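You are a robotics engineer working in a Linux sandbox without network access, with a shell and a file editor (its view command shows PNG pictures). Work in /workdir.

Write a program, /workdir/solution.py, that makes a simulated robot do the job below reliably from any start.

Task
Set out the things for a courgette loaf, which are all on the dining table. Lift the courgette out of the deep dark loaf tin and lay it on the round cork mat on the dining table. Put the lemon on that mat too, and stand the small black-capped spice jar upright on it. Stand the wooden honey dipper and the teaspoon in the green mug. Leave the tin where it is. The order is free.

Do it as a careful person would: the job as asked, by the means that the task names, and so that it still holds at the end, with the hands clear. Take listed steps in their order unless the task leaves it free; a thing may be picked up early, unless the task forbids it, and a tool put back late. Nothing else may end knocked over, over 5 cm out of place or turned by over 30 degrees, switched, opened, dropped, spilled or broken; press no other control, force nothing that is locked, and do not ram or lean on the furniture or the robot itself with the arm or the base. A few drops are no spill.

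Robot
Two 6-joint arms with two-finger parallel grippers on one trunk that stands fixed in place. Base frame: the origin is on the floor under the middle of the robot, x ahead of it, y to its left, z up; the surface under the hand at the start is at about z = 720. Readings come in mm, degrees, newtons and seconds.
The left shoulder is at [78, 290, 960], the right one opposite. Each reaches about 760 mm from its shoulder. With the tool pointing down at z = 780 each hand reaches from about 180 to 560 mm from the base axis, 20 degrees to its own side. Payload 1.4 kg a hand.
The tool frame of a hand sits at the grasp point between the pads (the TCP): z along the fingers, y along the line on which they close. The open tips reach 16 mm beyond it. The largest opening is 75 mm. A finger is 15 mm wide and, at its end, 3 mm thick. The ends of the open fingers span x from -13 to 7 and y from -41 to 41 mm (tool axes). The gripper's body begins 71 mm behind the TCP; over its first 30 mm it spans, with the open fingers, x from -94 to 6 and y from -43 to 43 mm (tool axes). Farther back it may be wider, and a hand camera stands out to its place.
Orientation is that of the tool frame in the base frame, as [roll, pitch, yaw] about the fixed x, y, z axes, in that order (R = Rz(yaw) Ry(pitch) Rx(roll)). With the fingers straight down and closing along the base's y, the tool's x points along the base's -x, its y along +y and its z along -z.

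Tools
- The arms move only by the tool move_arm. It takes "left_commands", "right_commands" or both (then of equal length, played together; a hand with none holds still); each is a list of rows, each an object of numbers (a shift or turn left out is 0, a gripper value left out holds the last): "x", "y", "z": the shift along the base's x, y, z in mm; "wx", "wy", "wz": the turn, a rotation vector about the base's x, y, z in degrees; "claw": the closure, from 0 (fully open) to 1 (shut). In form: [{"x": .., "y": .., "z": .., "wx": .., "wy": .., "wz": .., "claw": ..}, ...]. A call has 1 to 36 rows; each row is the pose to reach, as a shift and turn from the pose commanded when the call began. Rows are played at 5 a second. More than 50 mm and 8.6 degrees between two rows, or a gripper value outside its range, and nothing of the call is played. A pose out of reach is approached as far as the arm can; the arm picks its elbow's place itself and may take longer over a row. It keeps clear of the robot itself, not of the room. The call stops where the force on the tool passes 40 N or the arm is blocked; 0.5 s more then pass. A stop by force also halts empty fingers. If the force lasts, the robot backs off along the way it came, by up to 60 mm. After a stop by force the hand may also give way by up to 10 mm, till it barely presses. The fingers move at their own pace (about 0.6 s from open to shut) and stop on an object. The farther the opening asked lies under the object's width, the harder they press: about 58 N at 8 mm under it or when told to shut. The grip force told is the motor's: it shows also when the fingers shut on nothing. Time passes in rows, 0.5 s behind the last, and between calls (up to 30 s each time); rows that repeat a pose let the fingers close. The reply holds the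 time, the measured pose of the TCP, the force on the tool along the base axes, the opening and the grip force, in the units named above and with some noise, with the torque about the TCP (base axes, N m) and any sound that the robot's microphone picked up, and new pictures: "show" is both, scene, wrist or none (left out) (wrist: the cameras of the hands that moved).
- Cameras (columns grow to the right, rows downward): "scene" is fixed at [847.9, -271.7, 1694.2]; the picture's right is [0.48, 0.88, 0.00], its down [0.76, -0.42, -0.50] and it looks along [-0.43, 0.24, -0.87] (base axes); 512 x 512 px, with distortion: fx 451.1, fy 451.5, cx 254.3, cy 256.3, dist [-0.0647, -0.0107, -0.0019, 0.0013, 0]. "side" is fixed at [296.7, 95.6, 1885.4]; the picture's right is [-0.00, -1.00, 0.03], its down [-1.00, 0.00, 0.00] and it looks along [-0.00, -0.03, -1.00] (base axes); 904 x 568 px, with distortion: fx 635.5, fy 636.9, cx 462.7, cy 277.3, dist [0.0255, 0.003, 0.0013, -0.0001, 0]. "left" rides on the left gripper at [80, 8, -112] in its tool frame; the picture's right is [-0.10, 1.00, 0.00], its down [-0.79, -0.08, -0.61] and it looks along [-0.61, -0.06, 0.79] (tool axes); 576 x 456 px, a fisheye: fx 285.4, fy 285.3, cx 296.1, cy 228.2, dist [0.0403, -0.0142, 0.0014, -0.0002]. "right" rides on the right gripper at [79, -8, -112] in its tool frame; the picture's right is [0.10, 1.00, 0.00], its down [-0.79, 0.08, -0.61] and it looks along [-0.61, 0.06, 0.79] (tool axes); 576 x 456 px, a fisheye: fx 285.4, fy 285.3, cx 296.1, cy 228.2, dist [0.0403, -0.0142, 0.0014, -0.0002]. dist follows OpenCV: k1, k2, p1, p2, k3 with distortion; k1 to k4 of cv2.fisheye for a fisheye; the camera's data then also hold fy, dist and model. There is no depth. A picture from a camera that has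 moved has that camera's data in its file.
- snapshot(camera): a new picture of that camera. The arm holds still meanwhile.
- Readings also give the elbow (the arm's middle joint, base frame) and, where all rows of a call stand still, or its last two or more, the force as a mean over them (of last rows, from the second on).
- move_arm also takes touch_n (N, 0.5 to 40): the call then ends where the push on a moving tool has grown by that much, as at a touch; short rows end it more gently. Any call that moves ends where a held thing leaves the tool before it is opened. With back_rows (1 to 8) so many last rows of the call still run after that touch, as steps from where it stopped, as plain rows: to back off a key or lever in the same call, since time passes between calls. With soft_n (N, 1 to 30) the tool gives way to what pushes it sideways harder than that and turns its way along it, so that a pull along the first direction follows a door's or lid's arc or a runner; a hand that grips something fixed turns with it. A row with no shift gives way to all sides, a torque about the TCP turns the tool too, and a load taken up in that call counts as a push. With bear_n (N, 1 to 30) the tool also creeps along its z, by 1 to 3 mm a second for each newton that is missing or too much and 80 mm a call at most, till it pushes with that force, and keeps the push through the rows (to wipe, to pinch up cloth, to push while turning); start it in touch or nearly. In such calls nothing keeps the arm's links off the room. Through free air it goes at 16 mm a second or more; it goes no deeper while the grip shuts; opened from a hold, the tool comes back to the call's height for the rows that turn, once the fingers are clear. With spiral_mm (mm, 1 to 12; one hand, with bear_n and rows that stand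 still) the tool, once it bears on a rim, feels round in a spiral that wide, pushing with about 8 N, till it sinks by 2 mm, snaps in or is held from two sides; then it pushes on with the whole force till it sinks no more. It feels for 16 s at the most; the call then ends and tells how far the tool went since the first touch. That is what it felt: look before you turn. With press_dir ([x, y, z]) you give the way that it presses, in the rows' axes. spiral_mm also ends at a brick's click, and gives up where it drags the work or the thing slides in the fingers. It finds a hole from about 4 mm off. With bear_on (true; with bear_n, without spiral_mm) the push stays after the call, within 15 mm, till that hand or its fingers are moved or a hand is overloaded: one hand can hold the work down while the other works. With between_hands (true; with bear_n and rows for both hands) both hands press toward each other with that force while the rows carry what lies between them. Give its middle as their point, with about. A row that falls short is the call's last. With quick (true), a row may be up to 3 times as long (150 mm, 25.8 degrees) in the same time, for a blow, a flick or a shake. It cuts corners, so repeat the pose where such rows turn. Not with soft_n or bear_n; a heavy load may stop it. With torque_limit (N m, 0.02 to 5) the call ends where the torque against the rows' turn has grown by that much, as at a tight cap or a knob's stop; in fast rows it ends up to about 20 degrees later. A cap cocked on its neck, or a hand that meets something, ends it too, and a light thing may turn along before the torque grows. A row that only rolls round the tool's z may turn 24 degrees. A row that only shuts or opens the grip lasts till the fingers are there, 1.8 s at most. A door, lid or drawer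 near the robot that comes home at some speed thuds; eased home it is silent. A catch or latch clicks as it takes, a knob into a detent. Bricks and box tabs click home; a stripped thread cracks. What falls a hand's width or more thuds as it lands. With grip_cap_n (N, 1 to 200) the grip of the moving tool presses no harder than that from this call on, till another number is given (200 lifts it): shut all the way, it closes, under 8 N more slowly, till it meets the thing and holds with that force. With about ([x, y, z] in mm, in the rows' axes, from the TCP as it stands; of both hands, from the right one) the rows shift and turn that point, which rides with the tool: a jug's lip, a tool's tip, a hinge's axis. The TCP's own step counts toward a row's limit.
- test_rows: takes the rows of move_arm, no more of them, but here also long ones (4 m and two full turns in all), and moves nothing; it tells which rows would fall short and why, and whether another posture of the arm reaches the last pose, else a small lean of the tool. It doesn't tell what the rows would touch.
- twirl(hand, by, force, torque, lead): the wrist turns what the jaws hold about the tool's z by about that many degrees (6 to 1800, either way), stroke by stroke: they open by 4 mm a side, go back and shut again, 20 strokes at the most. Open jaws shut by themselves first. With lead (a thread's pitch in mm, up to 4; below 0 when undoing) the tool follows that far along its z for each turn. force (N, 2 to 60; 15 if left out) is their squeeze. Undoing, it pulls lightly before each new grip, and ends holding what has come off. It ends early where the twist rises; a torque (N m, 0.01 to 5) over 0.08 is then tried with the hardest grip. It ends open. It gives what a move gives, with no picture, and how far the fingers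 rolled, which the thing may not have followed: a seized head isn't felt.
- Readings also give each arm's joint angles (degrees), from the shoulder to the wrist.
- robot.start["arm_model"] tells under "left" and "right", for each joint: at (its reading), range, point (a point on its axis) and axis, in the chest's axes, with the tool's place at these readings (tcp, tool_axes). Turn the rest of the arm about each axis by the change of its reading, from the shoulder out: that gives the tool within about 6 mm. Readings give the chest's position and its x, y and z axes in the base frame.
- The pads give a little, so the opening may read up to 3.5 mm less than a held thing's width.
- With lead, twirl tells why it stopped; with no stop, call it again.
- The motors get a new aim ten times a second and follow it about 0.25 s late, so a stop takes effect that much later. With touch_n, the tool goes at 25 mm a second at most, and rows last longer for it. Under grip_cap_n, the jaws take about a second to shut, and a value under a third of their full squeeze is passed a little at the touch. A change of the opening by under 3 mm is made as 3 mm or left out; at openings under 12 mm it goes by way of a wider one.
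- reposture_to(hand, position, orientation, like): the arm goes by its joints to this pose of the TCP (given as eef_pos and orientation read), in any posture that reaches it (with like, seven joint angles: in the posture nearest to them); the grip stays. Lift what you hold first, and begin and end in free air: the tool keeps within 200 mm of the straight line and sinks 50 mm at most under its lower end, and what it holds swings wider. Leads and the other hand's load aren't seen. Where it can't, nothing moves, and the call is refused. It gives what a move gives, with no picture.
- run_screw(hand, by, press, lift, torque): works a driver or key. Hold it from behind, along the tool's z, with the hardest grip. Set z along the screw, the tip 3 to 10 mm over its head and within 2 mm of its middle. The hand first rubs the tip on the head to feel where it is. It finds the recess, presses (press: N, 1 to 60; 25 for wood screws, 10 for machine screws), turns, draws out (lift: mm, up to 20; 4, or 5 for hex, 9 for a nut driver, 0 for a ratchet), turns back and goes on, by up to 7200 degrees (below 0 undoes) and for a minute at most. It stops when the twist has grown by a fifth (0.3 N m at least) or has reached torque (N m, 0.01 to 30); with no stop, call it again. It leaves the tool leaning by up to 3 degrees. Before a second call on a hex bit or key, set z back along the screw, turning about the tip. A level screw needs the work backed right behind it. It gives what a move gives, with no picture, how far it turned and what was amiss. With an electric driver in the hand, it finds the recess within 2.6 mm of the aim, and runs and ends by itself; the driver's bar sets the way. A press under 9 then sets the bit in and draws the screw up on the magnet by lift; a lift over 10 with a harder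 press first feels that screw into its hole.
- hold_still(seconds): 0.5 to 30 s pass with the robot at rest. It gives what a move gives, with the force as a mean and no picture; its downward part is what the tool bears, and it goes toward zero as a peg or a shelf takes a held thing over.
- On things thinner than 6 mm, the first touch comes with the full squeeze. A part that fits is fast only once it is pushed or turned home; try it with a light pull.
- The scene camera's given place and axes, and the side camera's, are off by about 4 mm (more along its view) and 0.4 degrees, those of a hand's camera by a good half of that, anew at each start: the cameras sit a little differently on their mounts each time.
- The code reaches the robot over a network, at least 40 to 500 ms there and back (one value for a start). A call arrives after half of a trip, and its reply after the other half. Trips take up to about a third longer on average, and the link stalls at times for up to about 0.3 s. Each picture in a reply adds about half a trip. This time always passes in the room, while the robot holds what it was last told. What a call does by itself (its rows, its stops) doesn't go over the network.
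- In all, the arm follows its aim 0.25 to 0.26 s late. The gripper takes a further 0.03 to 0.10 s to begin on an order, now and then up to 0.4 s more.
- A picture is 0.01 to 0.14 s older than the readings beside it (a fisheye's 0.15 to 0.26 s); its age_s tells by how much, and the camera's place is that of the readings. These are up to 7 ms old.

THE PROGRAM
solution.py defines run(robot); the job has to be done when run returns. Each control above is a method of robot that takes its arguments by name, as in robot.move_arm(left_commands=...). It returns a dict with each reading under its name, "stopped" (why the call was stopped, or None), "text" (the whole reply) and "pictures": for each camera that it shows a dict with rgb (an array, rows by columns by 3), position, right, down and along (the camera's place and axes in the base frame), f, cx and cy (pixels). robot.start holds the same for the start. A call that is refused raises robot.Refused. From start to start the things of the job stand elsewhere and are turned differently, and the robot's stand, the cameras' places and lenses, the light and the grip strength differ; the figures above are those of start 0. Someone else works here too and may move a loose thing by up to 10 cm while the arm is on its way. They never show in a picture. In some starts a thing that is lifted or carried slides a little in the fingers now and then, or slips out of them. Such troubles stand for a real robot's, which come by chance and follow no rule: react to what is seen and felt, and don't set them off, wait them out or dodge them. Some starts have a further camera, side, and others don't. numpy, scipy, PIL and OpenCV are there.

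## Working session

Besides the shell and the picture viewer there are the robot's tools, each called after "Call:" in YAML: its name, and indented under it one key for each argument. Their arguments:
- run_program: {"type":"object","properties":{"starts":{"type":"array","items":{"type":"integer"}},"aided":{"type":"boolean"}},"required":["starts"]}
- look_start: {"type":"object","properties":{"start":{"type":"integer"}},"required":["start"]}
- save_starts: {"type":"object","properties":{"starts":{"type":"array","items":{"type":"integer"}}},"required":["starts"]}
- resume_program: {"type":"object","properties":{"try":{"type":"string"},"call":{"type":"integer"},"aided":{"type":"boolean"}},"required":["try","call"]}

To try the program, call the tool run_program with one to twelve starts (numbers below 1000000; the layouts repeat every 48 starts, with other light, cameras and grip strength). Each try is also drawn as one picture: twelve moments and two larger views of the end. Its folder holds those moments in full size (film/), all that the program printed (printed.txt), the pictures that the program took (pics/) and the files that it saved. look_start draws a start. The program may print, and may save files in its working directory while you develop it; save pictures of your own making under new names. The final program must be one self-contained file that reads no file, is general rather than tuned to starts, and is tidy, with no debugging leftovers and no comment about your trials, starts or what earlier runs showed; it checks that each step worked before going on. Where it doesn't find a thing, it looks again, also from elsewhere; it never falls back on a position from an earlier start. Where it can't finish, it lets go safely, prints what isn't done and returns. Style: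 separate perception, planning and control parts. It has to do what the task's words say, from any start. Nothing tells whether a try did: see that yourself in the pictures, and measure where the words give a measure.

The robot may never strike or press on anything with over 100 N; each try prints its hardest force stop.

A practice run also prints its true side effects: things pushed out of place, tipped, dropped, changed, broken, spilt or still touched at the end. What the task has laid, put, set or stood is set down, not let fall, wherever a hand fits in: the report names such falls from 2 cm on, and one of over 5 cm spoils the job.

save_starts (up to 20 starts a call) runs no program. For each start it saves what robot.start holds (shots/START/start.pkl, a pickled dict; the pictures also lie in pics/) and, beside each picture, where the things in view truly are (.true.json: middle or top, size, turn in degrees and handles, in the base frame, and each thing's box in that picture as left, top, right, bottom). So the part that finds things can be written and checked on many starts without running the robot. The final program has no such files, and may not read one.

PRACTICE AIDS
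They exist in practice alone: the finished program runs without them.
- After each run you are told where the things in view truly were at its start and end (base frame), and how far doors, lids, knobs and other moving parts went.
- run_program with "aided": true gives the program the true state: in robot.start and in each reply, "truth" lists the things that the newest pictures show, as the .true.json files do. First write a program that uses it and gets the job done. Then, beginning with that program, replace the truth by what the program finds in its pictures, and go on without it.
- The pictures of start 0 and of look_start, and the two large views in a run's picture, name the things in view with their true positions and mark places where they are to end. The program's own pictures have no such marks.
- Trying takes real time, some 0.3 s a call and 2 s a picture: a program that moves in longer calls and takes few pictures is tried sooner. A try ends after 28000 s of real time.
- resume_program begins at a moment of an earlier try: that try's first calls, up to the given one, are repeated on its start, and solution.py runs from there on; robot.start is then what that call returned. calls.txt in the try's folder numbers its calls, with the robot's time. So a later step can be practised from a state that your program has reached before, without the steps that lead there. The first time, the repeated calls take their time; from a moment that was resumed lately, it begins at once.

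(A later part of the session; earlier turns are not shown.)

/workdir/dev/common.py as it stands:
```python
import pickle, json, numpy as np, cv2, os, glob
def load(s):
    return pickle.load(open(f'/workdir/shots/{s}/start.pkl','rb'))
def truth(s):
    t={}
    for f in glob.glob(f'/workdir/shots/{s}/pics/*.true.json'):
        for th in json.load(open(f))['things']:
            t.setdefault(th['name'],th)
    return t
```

```bash
cd /workdir/dev; python3 -c "
from common import *
names=set()
for s in range(60):
    t=truth(s)
    names|=set((n,tuple(t[n]['size'])) for n in t)
    def f(n):
        if n not in t: return '   --   '
        c=t[n]['centre']; return '(%4d,%4d,%4d)'%(c[0],c[1],t[n]['yaw'])
    print('%2d'%s,'tin',f('loaf tin'),'mat',f('round place mat')[:10],'lem',f('lemon'),'jar',f('jar of cinnamon')[:10],'mug',f('stoneware mug'),'dip',f('honey dipper'),'sp',f('teaspoon'),[ (n,t[n]['centre'][:2]) for n in t if n not in ('loaf tin','round place mat','lemon','jar of cinnamon','stoneware mug','honey dipper','teaspoon','courgette')])
print(names)
"
python3 -c "
from common import *
for cam,sc in (('scene',1),('side',0.6)):
  for b in range(2):
    ims=[]
    for s in range(b*12,b*12+12):
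        im=load(s)['pictures'][cam]['rgb'][:,:,::-1].copy()
        im=cv2.resize(im,None,fx=sc*0.9,fy=sc*0.9,interpolation=cv2.INTER_AREA)
        cv2.putText(im,str(s),(5,25),0,0.8,(0,255,255),2)
        ims.append(im)
    cv2.imwrite(f'm_{cam}{b}.png',np.vstack([np.hstack(ims[i*4:i*4+4]) for i in range(3)]))
"
```

```text
 0 tin ( 320, 110, -90) mat ( 460,-230 lem ( 192,   9, 132) jar ( 483,  -5 mug ( 491, 182, -64) dip ( 389, 338,-171) sp ( 200, 100,   0) [('orange', [650.0, 50.0])]
 1 tin ( 420,  60, -90) mat ( 560,-280 lem ( 247, -62, 176) jar ( 619, -17 mug ( 659, 105,  12) dip ( 585, 236,  50) sp ( 319,  78, -83) []
 2 tin ( 370,  60, -90) mat ( 510,-280 lem ( 238,  22,-178) jar ( 593, -45 mug ( 611, 194,   7) dip ( 509, 370, -91) sp ( 265, 155,  89) []
 3 tin ( 420,  60, -90) mat ( 560,-280 lem ( 324,-158,-177) jar ( 599, -21 mug ( 631, 145,  87) dip ( 608, 296,-162) sp ( 286,  63, 105) []
 4 tin ( 420,  60, -90) mat ( 560,-280 lem ( 308,-224,  31) jar ( 639, -31 mug ( 635, 184,  74) dip ( 432, 275,  79) sp ( 262,  80,  94) []
 5 tin ( 470,  10, -90) mat ( 610,-330 lem ( 315,-217, 104) jar ( 586, -83 mug ( 646,  95,   5) dip ( 474, 268,  88) sp ( 305, -50, 100) []
 6 tin ( 320, 160, -90) mat ( 460,-180 lem ( 207,-127,   0) jar ( 528,  46 mug ( 541, 193, -87) dip ( 400, 341, 170) sp ( 178, 180,-101) [('orange', [650.0, 100.0])]
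 7 tin ( 420,  60, -90) mat ( 560,-280 lem ( 277,-209,  96) jar ( 641, -55 mug ( 716, 174,   8) dip ( 582, 273, 167) sp ( 274,  20,  67) []
 8 tin ( 420, 160, -90) mat ( 560,-180 lem ( 264,  23,  97) jar ( 551,  43 mug ( 647, 239,-147) dip ( 561, 368,  16) sp ( 312, 170,  85) []
 9 tin ( 370, 160, -90) mat ( 510,-180 lem ( 208,  -3, -50) jar ( 488,  46 mug ( 564, 322,  79) dip ( 412, 414,  31) sp ( 238, 156, -94) []
10 tin ( 370,  60, -90) mat ( 510,-280 lem ( 241, -97,-120) jar ( 522, -61 mug ( 604, 142,  75) dip ( 369, 287,  56) sp ( 212,  58, -72) []
11 tin ( 420, 110, -90) mat ( 560,-230 lem ( 314,-184,  -2) jar ( 564,  58 mug ( 650, 188,   0) dip ( 460, 372,  -4) sp ( 290,  77,  60) []
12 tin ( 420, 110, -90) mat ( 560,-230 lem ( 293,-122,  36) jar ( 646,  59 mug ( 653, 201, -87) dip ( 538, 366,-167) sp ( 283, 117, -56) []
13 tin ( 420,  60, -90) mat ( 560,-280 lem ( 319,-162,-130) jar ( 639, -52 mug ( 687, 127, 163) dip ( 544, 318,  83) sp ( 291,  23, -69) []
14 tin ( 420, 110, -90) mat ( 560,-230 lem ( 319,-152, -42) jar ( 584,   5 mug ( 616, 213,  12) dip ( 506, 355, 120) sp ( 309, 114,  90) []
15 tin ( 370, 110, -90) mat ( 510,-230 lem ( 245,  -5,  82) jar ( 569,   8 mug ( 634, 178,  59) dip ( 512, 381,-109) sp ( 250, 179, -72) []
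16 tin ( 420, 110, -90) mat ( 560,-230 lem ( 306, -87,  86) jar ( 542,  20 mug ( 608, 201, 150) dip ( 443, 337,  11) sp ( 282, 138,  87) []
17 tin ( 370, 110, -90) mat ( 510,-230 lem ( 215, -97, 166) jar ( 534,  -3 mug ( 540, 284,  74) dip ( 353, 328, 106) sp ( 251, 181,-113) []
18 tin ( 370, 110, -90) mat ( 510,-230 lem ( 203, -34,  62) jar ( 494,  22 mug ( 672, 160,  17) dip ( 528, 281, -48) sp ( 256, 121, -97) []
19 tin ( 370, 110, -90) mat ( 510,-230 lem ( 256,-219, -57) jar ( 596,  23 mug ( 600, 251,  49) dip ( 334, 322, -73) sp ( 263,  19,  84) []
20 tin ( 370, 160, -90) mat ( 510,-180 lem ( 219,   4, 110) jar ( 489,  74 mug ( 542, 176,  94) dip ( 520, 383, 115) sp ( 223, 196, -97) []
21 tin ( 370, 110, -90) mat ( 510,-230 lem ( 201, -34,-111) jar ( 480,   4 mug ( 513, 193, -78) dip ( 540, 349,-151) sp ( 215, 131, -82) []
22 tin ( 420, 110, -90) mat ( 560,-230 lem ( 318,-186,  10) jar ( 629,  63 mug ( 588, 189,-112) dip ( 545, 346,  43) sp ( 311, 195, -89) []
23 tin ( 370, 110, -90) mat ( 510,-230 lem ( 249,-120, -46) jar ( 495,  82 mug ( 693, 187,  17) dip ( 506, 312,-121) sp ( 232, 158, -92) []
24 tin ( 370, 110, -90) mat ( 510,-230 lem ( 211, -87, 142) jar ( 559, 148 mug ( 684, 156,   4) dip ( 539, 316,  23) sp ( 271,  82,  87) []
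25 tin ( 370, 110, -90) mat ( 510,-230 lem ( 255,-133,-117) jar ( 529,  36 mug ( 639, 191, 137) dip ( 558, 318, 167) sp ( 202,  50, -91) []
26 tin ( 320, 160, -90) mat ( 460,-180 lem ( 201,  33, -98) jar ( 507,  78 mug ( 465, 289, -96) dip ( 287, 361, -16) sp ( 220, 203, -85) [('orange', [650.0, 100.0])]
27 tin ( 370, 110, -90) mat ( 510,-230 lem ( 280,-120,  63) jar ( 540, -12 mug ( 638, 193,-169) dip ( 566, 347,  29) sp ( 241,  61,  99) []
28 tin ( 370, 110, -90) mat ( 510,-230 lem ( 211, -74,-123) jar ( 599,  11 mug ( 606, 206, 162) dip ( 542, 340, -28) sp ( 224,  85, -25) []
29 tin ( 370, 160, -90) mat ( 510,-180 lem ( 282,-102, -83) jar ( 548,  53 mug ( 579, 172, -62) dip ( 553, 341,  80) sp ( 219, 120,  65) []
30 tin ( 470, 110, -90) mat ( 610,-230 lem ( 358,-187,  32) jar ( 581,  26 mug ( 630, 131, -90) dip ( 638, 260, 136) sp ( 310,  36, -93) []
31 tin ( 420, 160, -90) mat ( 560,-180 lem ( 282,  32,  44) jar ( 594,  90 mug ( 648, 249,  33) dip ( 566, 377, -37) sp ( 292, 233, -89) []
32 tin ( 370,  60, -90) mat ( 510,-280 lem ( 273,-229, 125) jar ( 566,   0 mug ( 620, 105,-162) dip ( 514, 247,-106) sp ( 207,  49,  78) []
33 tin ( 420, 110, -90) mat ( 560,-230 lem ( 309,-191, 138) jar ( 661,   1 mug ( 618, 118,-143) dip ( 554, 323,-133) sp ( 289,  59,  91) []
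34 tin ( 370, 160, -90) mat ( 510,-180 lem ( 271, -61, 101) jar ( 621,  61 mug ( 641, 249,  99) dip ( 524, 336,-106) sp ( 254, 189,  71) []
35 tin ( 370,  60, -90) mat ( 510,-280 lem ( 274,-196, -50) jar ( 486, -52 mug ( 554, 140,-155) dip ( 547, 285, -11) sp ( 239,  10,  64) []
36 tin ( 420, 110, -90) mat ( 560,-230 lem ( 320,-106,-137) jar ( 628,  33 mug ( 595, 132,  21) dip ( 594, 308,-129) sp ( 277,  93,  44) []
37 tin ( 420,  60, -90) mat ( 560,-280 lem ( 266,-126, -84) jar ( 633, -33 mug ( 571,  58, -21) dip ( 605, 204, -70) sp ( 299, 110,-100) []
38 tin ( 370,  60, -90) mat ( 510,-280 lem ( 238, -74,  89) jar ( 553, -29 mug ( 654, 119, 115) dip ( 430, 306, -79) sp ( 249,  59, -69) []
39 tin ( 370, 110, -90) mat ( 510,-230 lem ( 271,-102,  49) jar ( 521,  -7 mug ( 582, 255,  90) dip ( 519, 371,  27) sp ( 260, 116, -90) []
40 tin ( 370,  60, -90) mat ( 510,-280 lem ( 220,-181,-166) jar ( 487,  66 mug ( 606, 210, 144) dip ( 417, 238,-179) sp ( 259, 147,  83) []
41 tin ( 470,  10, -90) mat ( 610,-330 lem ( 317,-177, 163) jar ( 591, -94 mug ( 734,  62,  25) dip ( 550, 309,-144) sp ( 340, -22, -82) []
42 tin ( 370,  60, -90) mat ( 510,-280 lem ( 261,-163,  34) jar ( 548,  14 mug ( 583, 177,  -9) dip ( 368, 215,-180) sp ( 246,  31,  86) []
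43 tin ( 370, 160, -90) mat ( 510,-180 lem ( 219,  34, 147) jar ( 543,  80 mug ( 620, 297, 101) dip ( 393, 394,  79) sp ( 268, 270, -96) []
44 tin ( 420,  60, -90) mat ( 560,-280 lem ( 305,-170, -35) jar ( 660, -11 mug ( 615,  74, 176) dip ( 565, 236, -57) sp ( 278, -12,  77) []
45 tin ( 370, 110, -90) mat ( 510,-230 lem ( 249, -89,  90) jar ( 601,  17 mug ( 522, 130, 159) dip ( 450, 385, -44) sp ( 228,  97,  93) []
46 tin ( 370, 160, -90) mat ( 510,-180 lem ( 269, -82, -20) jar ( 589,  43 mug ( 523, 285,  -8) dip ( 364, 366,-116) sp ( 220, 121,  98) []
47 tin ( 370, 110, -90) mat ( 510,-230 lem ( 245, -73, -10) jar ( 587,  -3 mug ( 609, 243,  66) dip ( 437, 365,  42) sp ( 237,  79,-111) []
48 tin ( 320, 110, -90) mat ( 460,-230 lem ( 192,   9, 132) jar ( 483,  -5 mug ( 491, 182, -64) dip ( 389, 338,-171) sp ( 200, 100,   0) []
49 tin ( 420,  60, -90) mat ( 560,-280 lem ( 247, -62, 176) jar ( 619, -17 mug ( 659, 105,  12) dip ( 585, 236,  50) sp ( 319,  78, -83) []
50 tin ( 370,  60, -90) mat ( 510,-280 lem ( 238,  22,-178) jar ( 593, -45 mug ( 611, 194,   7) dip ( 509, 370, -91) sp ( 265, 155,  89) []
51 tin ( 420,  60, -90) mat ( 560,-280 lem ( 324,-158,-177) jar ( 599, -21 mug ( 631, 145,  87) dip ( 608, 296,-162) sp ( 286,  63, 105) []
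52 tin ( 420,  60, -90) mat ( 560,-280 lem ( 308,-224,  31) jar ( 639, -31 mug ( 635, 184,  74) dip ( 432, 275,  79) sp ( 262,  80,  94) []
53 tin ( 470,  10, -90) mat ( 610,-330 lem ( 315,-217, 104) jar ( 586, -83 mug ( 646,  95,   5) dip ( 474, 268,  88) sp ( 305, -50, 100) []
54 tin ( 320, 160, -90) mat ( 460,-180 lem ( 207,-127,   0) jar ( 528,  46 mug ( 541, 193, -86) dip ( 400, 341, 170) sp ( 178, 180,-101) [('orange', [650.0, 100.0])]
55 tin ( 420,  60, -90) mat ( 560,-280 lem ( 277,-209,  96) jar ( 641, -55 mug ( 716, 174,   8) dip ( 582, 273, 167) sp ( 274,  20,  67) []
56 tin ( 420, 160, -90) mat ( 560,-180 lem ( 264,  23,  97) jar ( 551,  43 mug ( 647, 239,-147) dip ( 561, 368,  16) sp ( 312, 170,  85) []
57 tin ( 370, 160, -90) mat ( 510,-180 lem ( 208,  -3, -50) jar ( 488,  46 mug ( 564, 322,  79) dip ( 412, 414,  31) sp ( 238, 156, -94) []
58 tin ( 370,  60, -90) mat ( 510,-280 lem ( 241, -97,-120) jar ( 522, -61 mug ( 604, 142,  75) dip ( 369, 287,  56) sp ( 212,  58, -72) []
59 tin ( 420, 110, -90) mat ( 560,-230 lem ( 314,-184,  -2) jar ( 564,  58 mug ( 650, 188,   0) dip ( 460, 372,  -4) sp ( 290,  77,  60) []
{('jar of cinnamon', (44.0, 44.0, 85.0)), ('honey dipper', (140.0, 24.0, 24.0)), ('loaf tin', (250.0, 130.0, 70.0)), ('round place mat', (360.0, 360.0, 6.0)), ('courgette', (209.0, 47.0, 46.0)), ('stoneware mug', (115.0, 76.0, 88.0)), ('lemon', (84.0, 58.0, 57.0)), ('teaspoon', (140.0, 29.0, 14.0)), ('orange', (76.0, 76.0, 70.0))}
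```

View /workdir/dev/m_scene0.png

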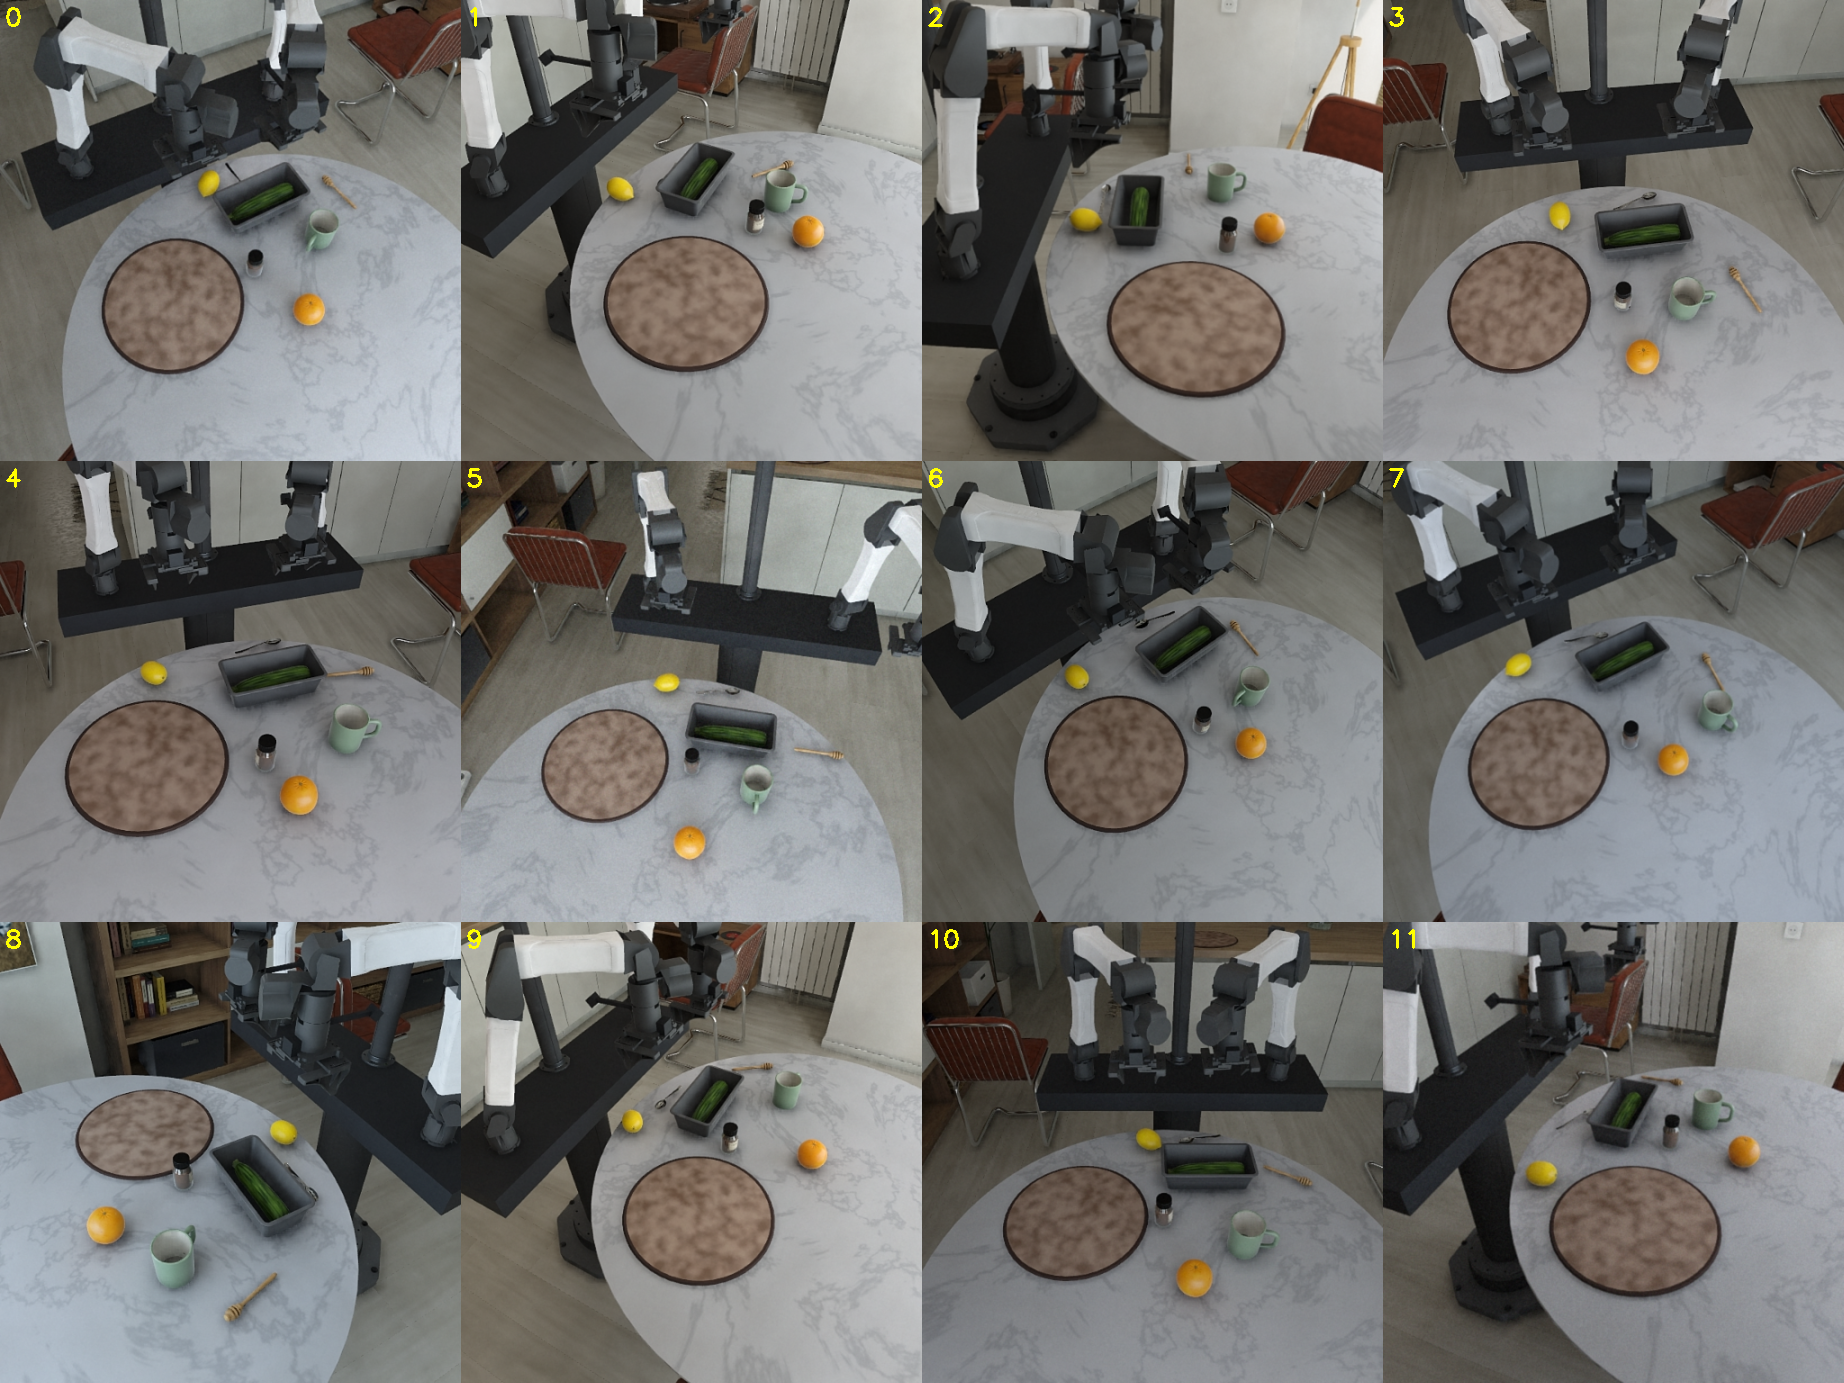

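View /workdir/dev/m_side0.png

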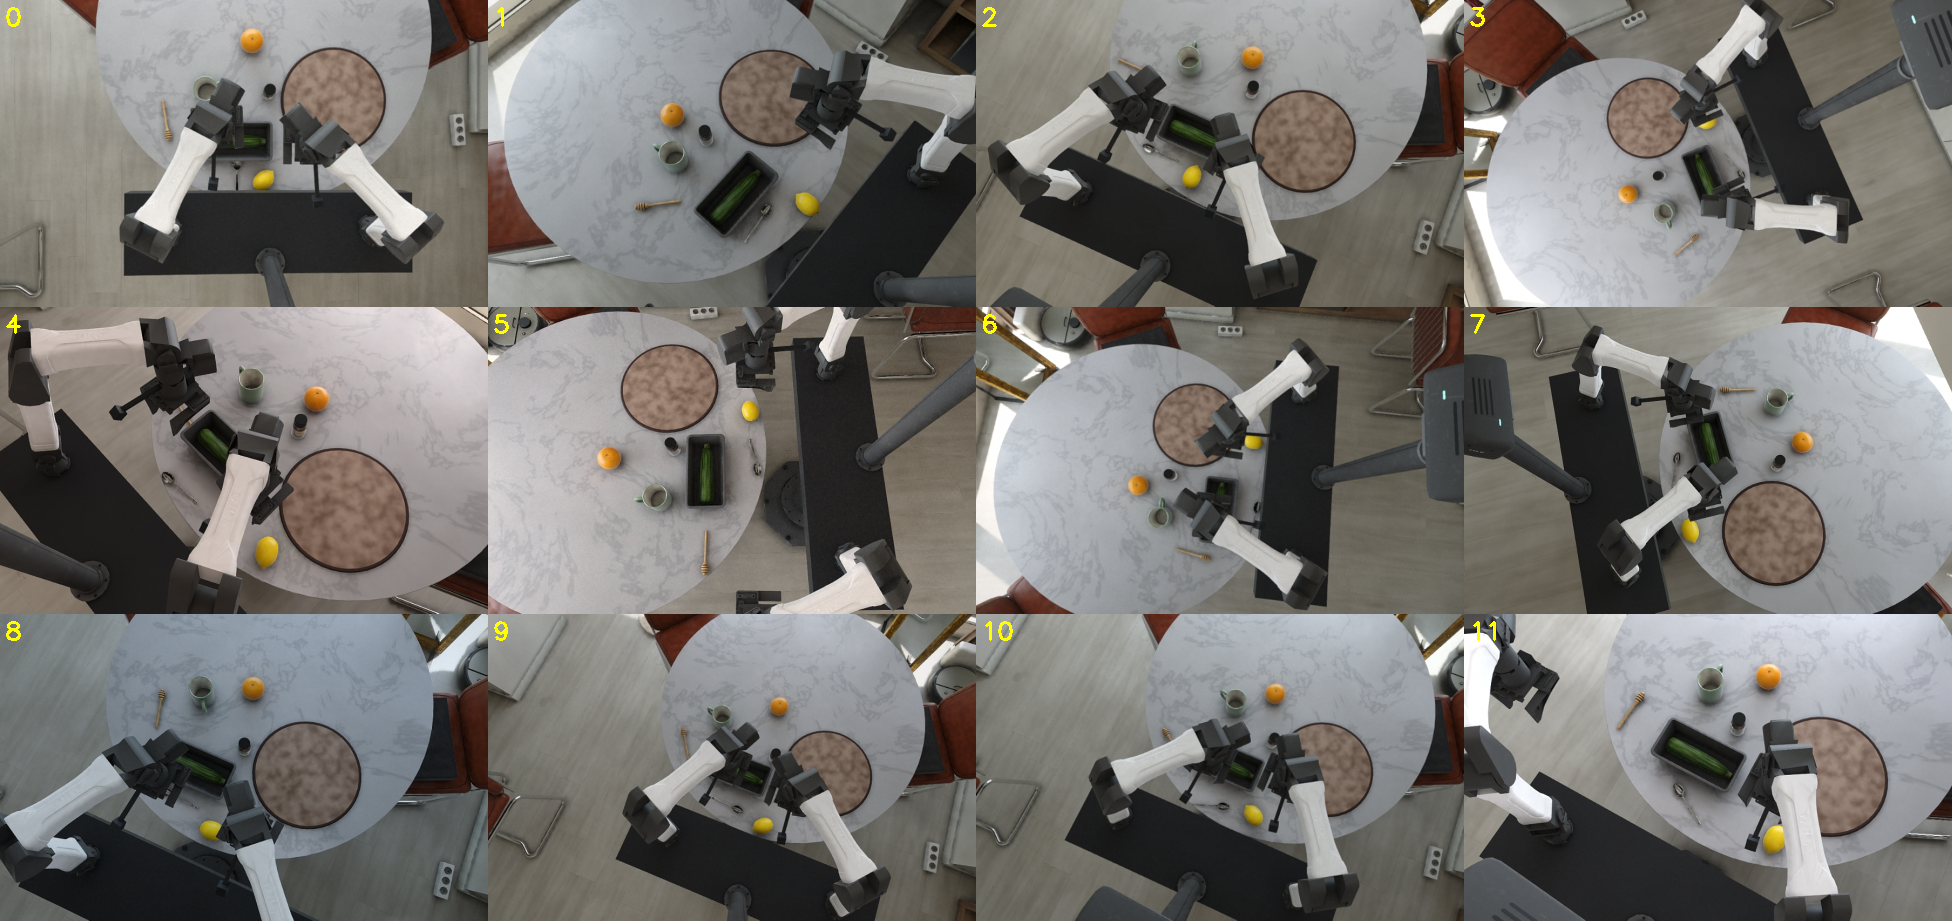

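```bash
cd /workdir/dev; python3 -c "
from common import *
for s in (1,8,23):
    p=load(s)['pictures']
    for c in p: print(s,c,p[c]['rgb'].shape,p[c]['position'],p[c]['along'],p[c]['f'])
for s in range(60):
    p=load(s)['pictures']
    print(s,[(c,p[c]['rgb'].shape[:2],round(p[c]['f']),np.round(p[c]['position']).tolist()) for c in ('scene','side')], p['left']['rgb'].shape, p['left']['f'],p['right']['f'], p['left']['model'])
p=load(1)['pictures']
im=np.hstack([p['left']['rgb'],p['right']['rgb']])[:,:,::-1]
p=load(8)['pictures']
im2=np.hstack([p['left']['rgb'],p['right']['rgb']])[:,:,::-1]
cv2.imwrite('a.png',cv2.resize(np.vstack([im,im2]),None,fx=1.5,fy=1.5,interpolation=cv2.INTER_CUBIC))
"
```

```text
1 scene (512, 512, 3) [ 820.1 -767.2 1480. ] [-0.3187  0.6263 -0.7115] 463.3
1 right (456, 576, 3) [ 209.5 -174.  1137.7] [ 0.6121  0.0687 -0.7878] 285.4
1 left (456, 576, 3) [ 189.7  461.2 1109.6] [ 0.6105 -0.0485 -0.7905] 285.4
1 side (568, 904, 3) [ 244.2  251.3 1902.6] [ 0.2186 -0.2465 -0.9442] 720.0
8 scene (512, 512, 3) [ 799.3  711.2 1485.7] [-0.3483 -0.636  -0.6886] 498.9
8 right (456, 576, 3) [ 181.5  -86.5 1110.9] [ 0.6113  0.0621 -0.7889] 285.4
8 left (456, 576, 3) [ 211.3  171.3 1111.1] [ 0.6081 -0.0677 -0.7909] 285.4
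8 side (568, 904, 3) [ 294.1  -83.3 1878.7] [ 0.1828  0.0811 -0.9798] 652.8
23 scene (512, 512, 3) [1416.8 -692.7 2114.1] [-0.5449  0.3792 -0.7479] 636.6
23 right (456, 576, 3) [ 231.3 -128.1 1111.3] [ 0.6086  0.0649 -0.7909] 285.4
23 left (456, 576, 3) [ 212.9  163.5 1112.2] [ 0.5964 -0.0629 -0.8002] 285.4
23 side (568, 904, 3) [ 200.6 -110.9 1871.4] [ 0.1788  0.0635 -0.9818] 632.8
0 [('scene', (512, 512), 451, [848.0, -272.0, 1694.0]), ('side', (568, 904), 636, [297.0, 96.0, 1885.0])] (456, 576, 3) 285.4 285.4 fisheye
1 [('scene', (512, 512), 463, [820.0, -767.0, 1480.0]), ('side', (568, 904), 720, [244.0, 251.0, 1903.0])] (456, 576, 3) 285.4 285.4 fisheye
2 [('scene', (512, 512), 503, [448.0, -906.0, 1420.0]), ('side', (568, 904), 641, [236.0, -101.0, 1932.0])] (456, 576, 3) 285.4 285.4 fisheye
3 [('scene', (512, 512), 459, [1025.0, -114.0, 1683.0]), ('side', (568, 904), 500, [370.0, 37.0, 1908.0])] (456, 576, 3) 285.4 285.4 fisheye
4 [('scene', (512, 512), 491, [1149.0, -267.0, 1536.0]), ('side', (568, 904), 770, [120.0, -353.0, 1848.0])] (456, 576, 3) 285.4 285.4 fisheye
5 [('scene', (512, 512), 442, [1099.0, 9.0, 1734.0]), ('side', (568, 904), 659, [369.0, 307.0, 1917.0])] (456, 576, 3) 285.4 285.4 fisheye
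6 [('scene', (512, 512), 447, [780.0, -336.0, 1688.0]), ('side', (568, 904), 525, [296.0, 122.0, 1884.0])] (456, 576, 3) 285.4 285.4 fisheye
7 [('scene', (512, 512), 437, [998.0, -331.0, 1652.0]), ('side', (568, 904), 770, [315.0, -388.0, 2201.0])] (456, 576, 3) 285.4 285.4 fisheye
8 [('scene', (512, 512), 499, [799.0, 711.0, 1486.0]), ('side', (568, 904), 653, [294.0, -83.0, 1879.0])] (456, 576, 3) 285.4 285.4 fisheye
9 [('scene', (512, 512), 443, [735.0, -652.0, 1523.0]), ('side', (568, 904), 540, [147.0, 75.0, 1901.0])] (456, 576, 3) 285.4 285.4 fisheye
10 [('scene', (512, 512), 442, [1146.0, -85.0, 1516.0]), ('side', (568, 904), 592, [163.0, -24.0, 1911.0])] (456, 576, 3) 285.4 285.4 fisheye
11 [('scene', (512, 512), 471, [720.0, -818.0, 1402.0]), ('side', (568, 904), 770, [104.0, -110.0, 1886.0])] (456, 576, 3) 285.4 285.4 fisheye
12 [('scene', (512, 512), 452, [976.0, -261.0, 1688.0]), ('side', (568, 904), 612, [363.0, -138.0, 1904.0])] (456, 576, 3) 285.4 285.4 fisheye
13 [('scene', (512, 512), 468, [1085.0, -175.0, 1649.0]), ('side', (568, 904), 688, [137.0, -27.0, 1890.0])] (456, 576, 3) 285.4 285.4 fisheye
14 [('scene', (512, 512), 430, [1016.0, 93.0, 1706.0]), ('side', (568, 904), 522, [407.0, -277.0, 1879.0])] (456, 576, 3) 285.4 285.4 fisheye
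15 [('scene', (512, 512), 629, [1007.0, -836.0, 1757.0]), ('side', (568, 904), 634, [141.0, 209.0, 1889.0])] (456, 576, 3) 285.4 285.4 fisheye
16 [('scene', (512, 512), 392, [1035.0, 559.0, 1524.0]), ('side', (568, 904), 770, [460.0, 430.0, 1863.0])] (456, 576, 3) 285.4 285.4 fisheye
17 [('scene', (512, 512), 426, [705.0, -475.0, 1722.0]), ('side', (568, 904), 770, [292.0, 449.0, 2186.0])] (456, 576, 3) 285.4 285.4 fisheye
18 [('scene', (512, 512), 469, [596.0, -681.0, 1596.0]), ('side', (568, 904), 528, [755.0, -102.0, 1796.0])] (456, 576, 3) 285.4 285.4 fisheye
19 [('scene', (512, 512), 444, [899.0, -480.0, 1599.0]), ('side', (568, 904), 718, [132.0, 221.0, 1855.0])] (456, 576, 3) 285.4 285.4 fisheye
20 [('scene', (512, 512), 461, [949.0, 367.0, 1648.0]), ('side', (568, 904), 530, [333.0, 256.0, 1900.0])] (456, 576, 3) 285.4 285.4 fisheye
21 [('scene', (512, 512), 620, [1200.0, -438.0, 1864.0]), ('side', (568, 904), 614, [335.0, 353.0, 1855.0])] (456, 576, 3) 285.4 285.4 fisheye
22 [('scene', (512, 512), 480, [852.0, 557.0, 1609.0]), ('side', (568, 904), 489, [498.0, -147.0, 1897.0])] (456, 576, 3) 285.4 285.4 fisheye
23 [('scene', (512, 512), 637, [1417.0, -693.0, 2114.0]), ('side', (568, 904), 633, [201.0, -111.0, 1871.0])] (456, 576, 3) 285.4 285.4 fisheye
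24 [('scene', (512, 512), 484, [855.0, 409.0, 1632.0]), ('side', (568, 904), 575, [443.0, 21.0, 1872.0])] (456, 576, 3) 285.4 285.4 fisheye
25 [('scene', (512, 512), 588, [1237.0, 391.0, 1810.0]), ('side', (568, 904), 770, [259.0, -135.0, 1897.0])] (456, 576, 3) 285.4 285.4 fisheye
26 [('scene', (512, 512), 472, [724.0, -391.0, 1694.0]), ('side', (568, 904), 770, [187.0, 225.0, 2210.0])] (456, 576, 3) 285.4 285.4 fisheye
27 [('scene', (512, 512), 430, [845.0, -361.0, 1704.0]), ('side', (568, 904), 544, [218.0, -95.0, 1900.0])] (456, 576, 3) 285.4 285.4 fisheye
28 [('scene', (512, 512), 476, [1107.0, -210.0, 1527.0]), ('side', (568, 904), 608, [223.0, 11.0, 1903.0])] (456, 576, 3) 285.4 285.4 fisheye
29 [('scene', (512, 512), 428, [1088.0, 106.0, 1562.0]), ('side', (568, 904), 770, [274.0, -420.0, 2180.0])] (456, 576, 3) 285.4 285.4 fisheye
30 [('scene', (512, 512), 455, [1142.0, -533.0, 1420.0]), ('side', (568, 904), 622, [400.0, -258.0, 1911.0])] (456, 576, 3) 285.4 285.4 fisheye
31 [('scene', (512, 512), 608, [169.0, 671.0, 1646.0]), ('side', (568, 904), 725, [759.0, 204.0, 1823.0])] (456, 576, 3) 285.4 285.4 fisheye
32 [('scene', (512, 512), 472, [930.0, 34.0, 1707.0]), ('side', (568, 904), 540, [446.0, -338.0, 1872.0])] (456, 576, 3) 285.4 285.4 fisheye
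33 [('scene', (512, 512), 484, [941.0, 661.0, 1409.0]), ('side', (568, 904), 770, [231.0, -504.0, 2160.0])] (456, 576, 3) 285.4 285.4 fisheye
34 [('scene', (512, 512), 490, [974.0, 358.0, 1590.0]), ('side', (568, 904), 748, [193.0, 385.0, 1811.0])] (456, 576, 3) 285.4 285.4 fisheye
35 [('scene', (512, 512), 461, [1067.0, -313.0, 1547.0]), ('side', (568, 904), 438, [420.0, -157.0, 1894.0])] (456, 576, 3) 285.4 285.4 fisheye
36 [('scene', (512, 512), 468, [1080.0, 505.0, 1408.0]), ('side', (568, 904), 567, [480.0, 72.0, 1898.0])] (456, 576, 3) 285.4 285.4 fisheye
37 [('scene', (512, 512), 514, [509.0, -853.0, 1520.0]), ('side', (568, 904), 715, [63.0, -186.0, 1828.0])] (456, 576, 3) 285.4 285.4 fisheye
38 [('scene', (512, 512), 522, [505.0, 740.0, 1523.0]), ('side', (568, 904), 582, [393.0, -132.0, 1911.0])] (456, 576, 3) 285.4 285.4 fisheye
39 [('scene', (512, 512), 474, [896.0, 574.0, 1536.0]), ('side', (568, 904), 770, [149.0, -437.0, 2177.0])] (456, 576, 3) 285.4 285.4 fisheye
40 [('scene', (512, 512), 447, [727.0, -673.0, 1598.0]), ('side', (568, 904), 550, [299.0, 23.0, 1876.0])] (456, 576, 3) 285.4 285.4 fisheye
41 [('scene', (512, 512), 419, [941.0, -529.0, 1687.0]), ('side', (568, 904), 485, [492.0, -192.0, 1927.0])] (456, 576, 3) 285.4 285.4 fisheye
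42 [('scene', (512, 512), 492, [505.0, 668.0, 1449.0]), ('side', (568, 904), 495, [686.0, -191.0, 1807.0])] (456, 576, 3) 285.4 285.4 fisheye
43 [('scene', (512, 512), 433, [660.0, -592.0, 1617.0]), ('side', (568, 904), 484, [268.0, 163.0, 1902.0])] (456, 576, 3) 285.4 285.4 fisheye
44 [('scene', (512, 512), 531, [1495.0, 67.0, 1763.0]), ('side', (568, 904), 751, [405.0, 382.0, 1885.0])] (456, 576, 3) 285.4 285.4 fisheye
45 [('scene', (512, 512), 634, [1295.0, -316.0, 1840.0]), ('side', (568, 904), 614, [323.0, -61.0, 1934.0])] (456, 576, 3) 285.4 285.4 fisheye
46 [('scene', (512, 512), 495, [1126.0, -283.0, 1444.0]), ('side', (568, 904), 770, [222.0, 484.0, 2187.0])] (456, 576, 3) 285.4 285.4 fisheye
47 [('scene', (512, 512), 476, [993.0, -100.0, 1682.0]), ('side', (568, 904), 659, [221.0, -15.0, 1921.0])] (456, 576, 3) 285.4 285.4 fisheye
48 [('scene', (512, 512), 607, [1435.0, -79.0, 1623.0]), ('side', (568, 904), 612, [343.0, 39.0, 1890.0])] (456, 576, 3) 285.4 285.4 fisheye
49 [('scene', (512, 512), 497, [759.0, 640.0, 1474.0]), ('side', (568, 904), 703, [264.0, -313.0, 1851.0])] (456, 576, 3) 285.4 285.4 fisheye
50 [('scene', (512, 512), 439, [1049.0, 297.0, 1612.0]), ('side', (568, 904), 721, [299.0, -101.0, 1938.0])] (456, 576, 3) 285.4 285.4 fisheye
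51 [('scene', (512, 512), 467, [814.0, -795.0, 1454.0]), ('side', (568, 904), 553, [264.0, -27.0, 1905.0])] (456, 576, 3) 285.4 285.4 fisheye
52 [('scene', (512, 512), 616, [1529.0, -162.0, 1638.0]), ('side', (568, 904), 534, [476.0, -189.0, 1912.0])] (456, 576, 3) 285.4 285.4 fisheye
53 [('scene', (512, 512), 480, [1171.0, -312.0, 1587.0]), ('side', (568, 904), 602, [189.0, 190.0, 1878.0])] (456, 576, 3) 285.4 285.4 fisheye
54 [('scene', (512, 512), 443, [1021.0, 431.0, 1399.0]), ('side', (568, 904), 770, [161.0, 264.0, 2210.0])] (456, 576, 3) 285.4 285.4 fisheye
55 [('scene', (512, 512), 422, [1244.0, -85.0, 1423.0]), ('side', (568, 904), 530, [433.0, 59.0, 1880.0])] (456, 576, 3) 285.4 285.4 fisheye
56 [('scene', (512, 512), 453, [683.0, -643.0, 1580.0]), ('side', (568, 904), 698, [750.0, 222.0, 1805.0])] (456, 576, 3) 285.4 285.4 fisheye
57 [('scene', (512, 512), 466, [934.0, -620.0, 1386.0]), ('side', (568, 904), 501, [420.0, 146.0, 1912.0])] (456, 576, 3) 285.4 285.4 fisheye
58 [('scene', (512, 512), 411, [1100.0, 333.0, 1450.0]), ('side', (568, 904), 476, [433.0, -44.0, 1919.0])] (456, 576, 3) 285.4 285.4 fisheye
59 [('scene', (512, 512), 459, [929.0, -702.0, 1403.0]), ('side', (568, 904), 546, [375.0, -290.0, 1870.0])] (456, 576, 3) 285.4 285.4 fisheye
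```

View /workdir/dev/a.png

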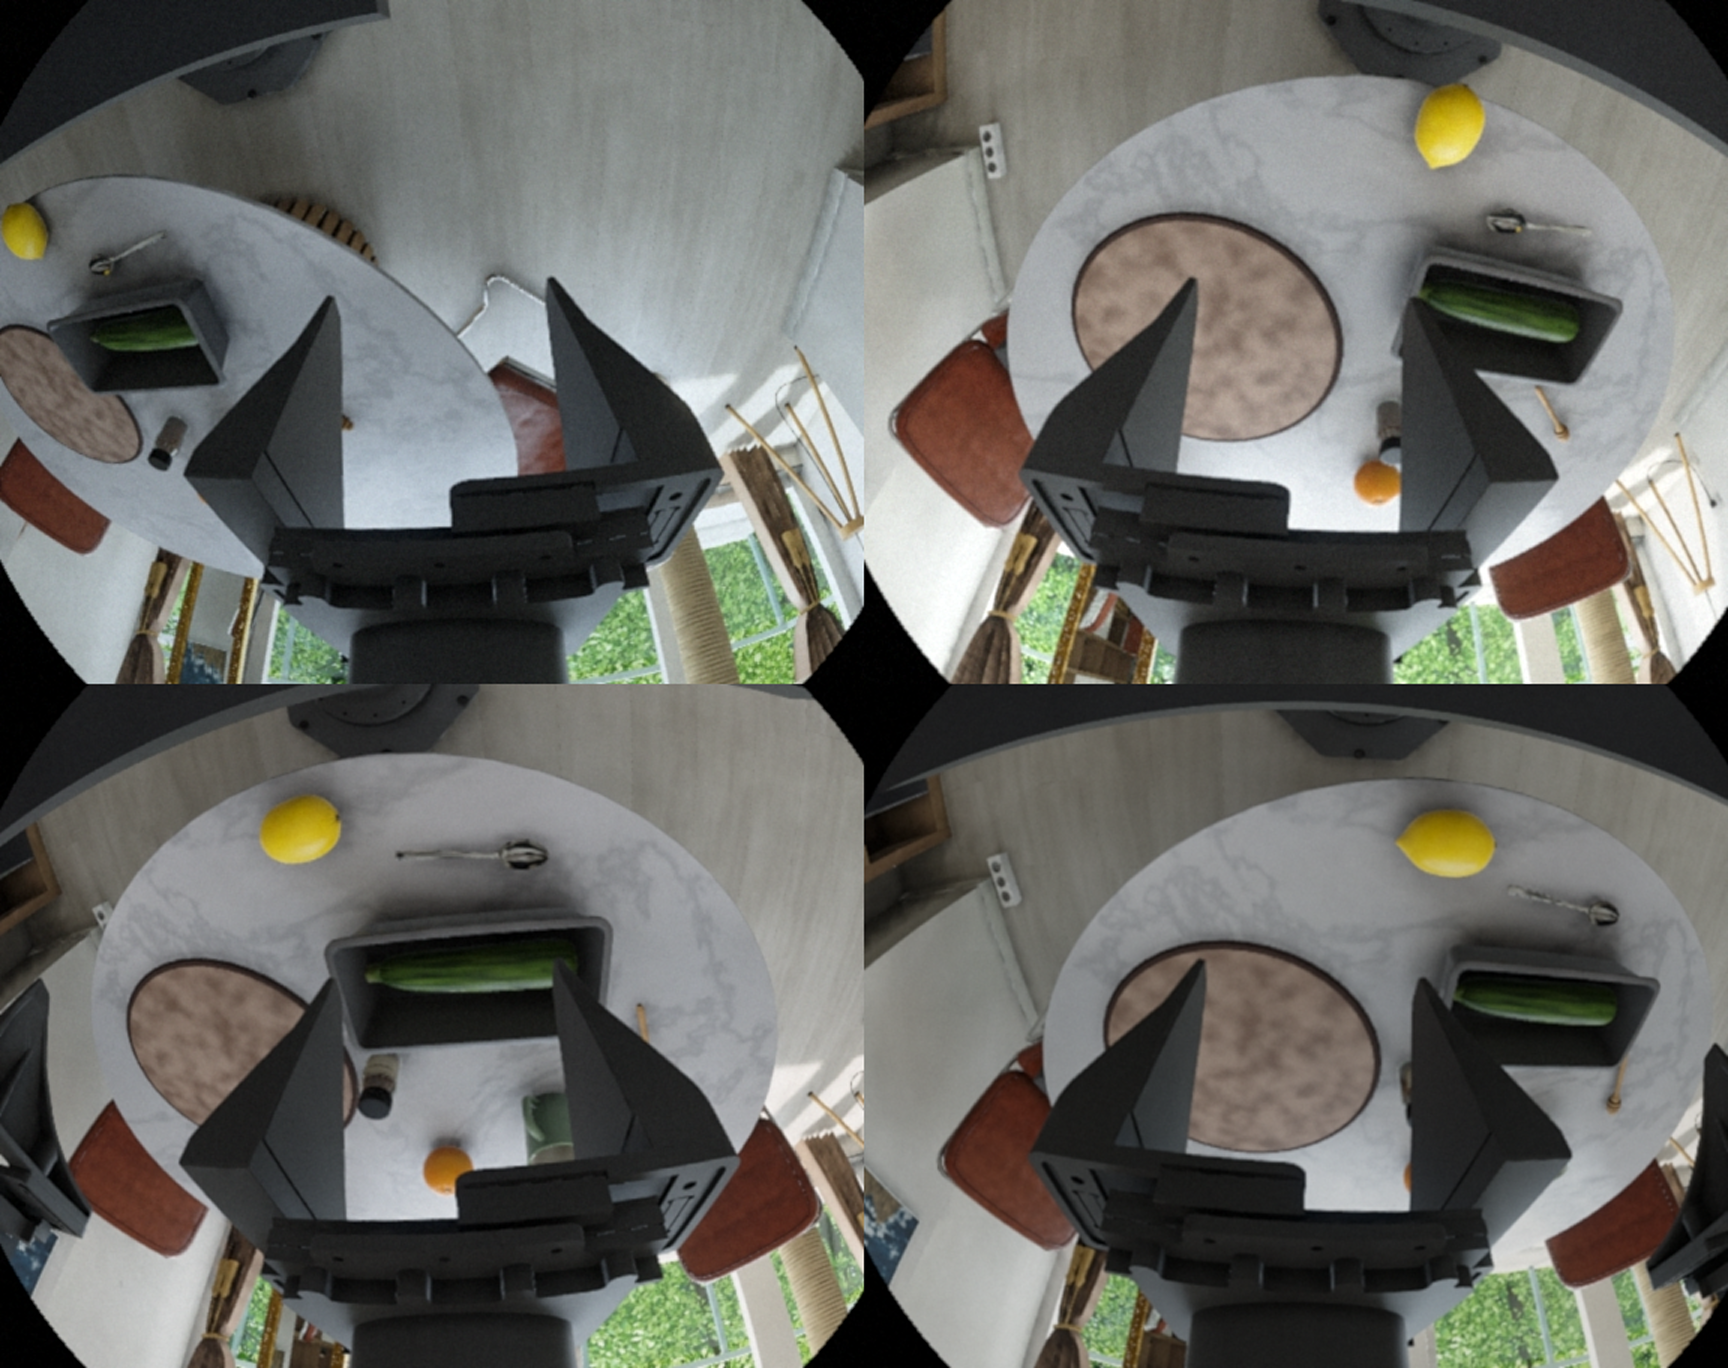

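```bash
cd /workdir/dev; cat > geo.py <<'EOF'
import numpy as np, cv2
from scipy.spatial.transform import Rotation as Rot
def rotv(v): return Rot.from_rotvec(np.asarray(v,float),degrees=True).as_matrix()
def rpy(a): return Rot.from_euler('xyz',a,degrees=True).as_matrix()
def logv(R): return Rot.from_matrix(R).as_rotvec(degrees=True)
def unit(v):
    v=np.asarray(v,float); return v/np.linalg.norm(v,axis=-1,keepdims=True)
class Cam:
    def __init__(s,p):
        s.rgb=p.get('rgb'); s.pos=np.array(p['position'],float)
        R=np.array([p['right'],p['down'],p['along']],float).T
        u,_,vt=np.linalg.svd(R); s.R=u@vt
        s.f=np.array([p['f'],p.get('fy',p['f'])]); s.c=np.array([p['cx'],p['cy']])
        s.d=np.array(p.get('dist',[0]*5),float); s.fish=p.get('model')=='fisheye'
    def project(s,P):
        Q=(np.asarray(P,float)-s.pos)@s.R
        x,y,z=Q[...,0],Q[...,1],Q[...,2]
        if s.fish:
            r=np.hypot(x,y)+1e-9; t=np.arctan2(r,z); t2=t*t; k=s.d
            g=t*(1+t2*(k[0]+t2*(k[1]+t2*(k[2]+t2*k[3]))))/r
            u,v=x*g,y*g
        else:
            x=x/z;y=y/z;r2=x*x+y*y;k1,k2,p1,p2,k3=s.d
            g=1+r2*(k1+r2*(k2+r2*k3))
            u=x*g+2*p1*x*y+p2*(r2+2*x*x); v=y*g+p1*(r2+2*y*y)+2*p2*x*y
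        return np.stack([u,v],-1)*s.f+s.c
    def ray(s,uv):
        m=(np.asarray(uv,float)-s.c)/s.f
        if s.fish:
            r=np.linalg.norm(m,axis=-1)+1e-9; t=r.copy(); k=s.d
            for _ in range(8):
                t2=t*t; t=r/(1+t2*(k[0]+t2*(k[1]+t2*(k[2]+t2*k[3]))))
            d=np.stack([m[...,0]/r*np.sin(t),m[...,1]/r*np.sin(t),np.cos(t)],-1)
        else:
            x,y=m[...,0].copy(),m[...,1].copy();k1,k2,p1,p2,k3=s.d
            for _ in range(8):
                r2=x*x+y*y;g=1+r2*(k1+r2*(k2+r2*k3))
                x,y=(m[...,0]-2*p1*x*y-p2*(r2+2*x*x))/g,(m[...,1]-p1*(r2+2*y*y)-2*p2*x*y)/g
            d=unit(np.stack([x,y,np.ones_like(x)],-1))
        return d@s.R.T
    def hit(s,uv,z):
        d=s.ray(uv); return s.pos+d*((z-s.pos[2])/d[...,2])[...,None]
def fk(model,q,chest=np.array([0,0,960.])):
    R=np.eye(3);t=np.zeros(3);pts=[];axs=[]
    for a,p,ax,v in zip(model['at'],model['point'],model['axis'],q):
        p=np.array(p);ax=np.array(ax)
        pts.append(R@p+t+chest);axs.append(R@ax)
        if np.linalg.norm(ax)<.5: continue
        Ri=rotv(unit(ax)*(v-a)); t=t+R@(p-Ri@p); R=R@Ri
    return R@np.array(model['tcp'])+t+chest, R@np.array(model['tool_axes']).T, np.array(pts), np.array(axs)
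EOF
python3 -c "
from common import *; from geo import *
np.set_printoptions(precision=2,suppress=True)
for s in (0,1,5):
  st=load(s)
  for h in ('left','right'):
    m=st['arm_model'][h]
    p,R,pts,ax=fk(m,[0,0,0,0,0,90,0])
    print(s,h,p,R.ravel());
    if s==0: print(np.hstack([pts,ax]))
    c=Cam(st['pictures'][h]); Rt=rpy(st[h+'_orientation'])
    print('   cam in tool',Rt.T@(c.pos-st[h+'_eef_pos']),logv(Rt.T@c.R))
"

```

```text
0 left [  63.91  299.95 1709.36] [ 1. -0. -0.  0.  1.  0.  0. -0.  1.]
[[  60.    300.    919.1     0.      0.     -1.  ]
 [  80.01  299.93  960.      0.      1.      0.  ]
 [  80.01  299.93  960.      0.      0.      0.  ]
 [  79.98  299.98 1224.01    0.      1.     -0.  ]
 [  19.97  299.95 1469.03    0.      1.     -0.  ]
 [ -19.54  299.99 1543.04   -1.      0.     -0.  ]
 [  19.99  299.98 1578.33    0.     -0.     -1.  ]]
   cam in tool [  78.21    6.89 -111.46] [-28.43 -31.36  91.77]
0 right [  64.06 -299.96 1709.31] [ 1. -0. -0.  0.  1.  0.  0.  0.  1.]
[[  60.   -300.    919.1     0.      0.      1.  ]
 [  79.96 -299.99  960.     -0.      1.      0.  ]
 [  79.96 -299.99  960.      0.      0.      0.  ]
 [  80.02 -299.96 1224.02   -0.      1.      0.  ]
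 [  20.07 -299.97 1469.08   -0.      1.     -0.  ]
 [ -19.35 -300.03 1543.03    1.      0.      0.  ]
 [  20.13 -299.98 1578.38   -0.      0.      1.  ]]
   cam in tool [  79.65   -7.61 -111.65] [-30.53 -27.66  81.14]
1 left [  64.03  300.01 1709.33] [ 1. -0.  0.  0.  1. -0. -0.  0.  1.]
   cam in tool [  78.88    8.94 -111.35] [-28.44 -31.33  91.69]
1 right [  64.06 -299.98 1709.25] [ 1.  0.  0. -0.  1. -0. -0.  0.  1.]
   cam in tool [  79.52   -8.23 -111.41] [-30.5  -27.64  80.99]
5 left [  63.97  300.01 1709.39] [ 1. -0.  0.  0.  1. -0. -0.  0.  1.]
   cam in tool [  78.87    7.14 -111.65] [-28.42 -31.39  91.72]
5 right [  64.02 -299.96 1709.36] [ 1. -0. -0.  0.  1. -0. -0.  0.  1.]
   cam in tool [  79.57   -7.69 -111.64] [-30.52 -27.72  81.01]
```

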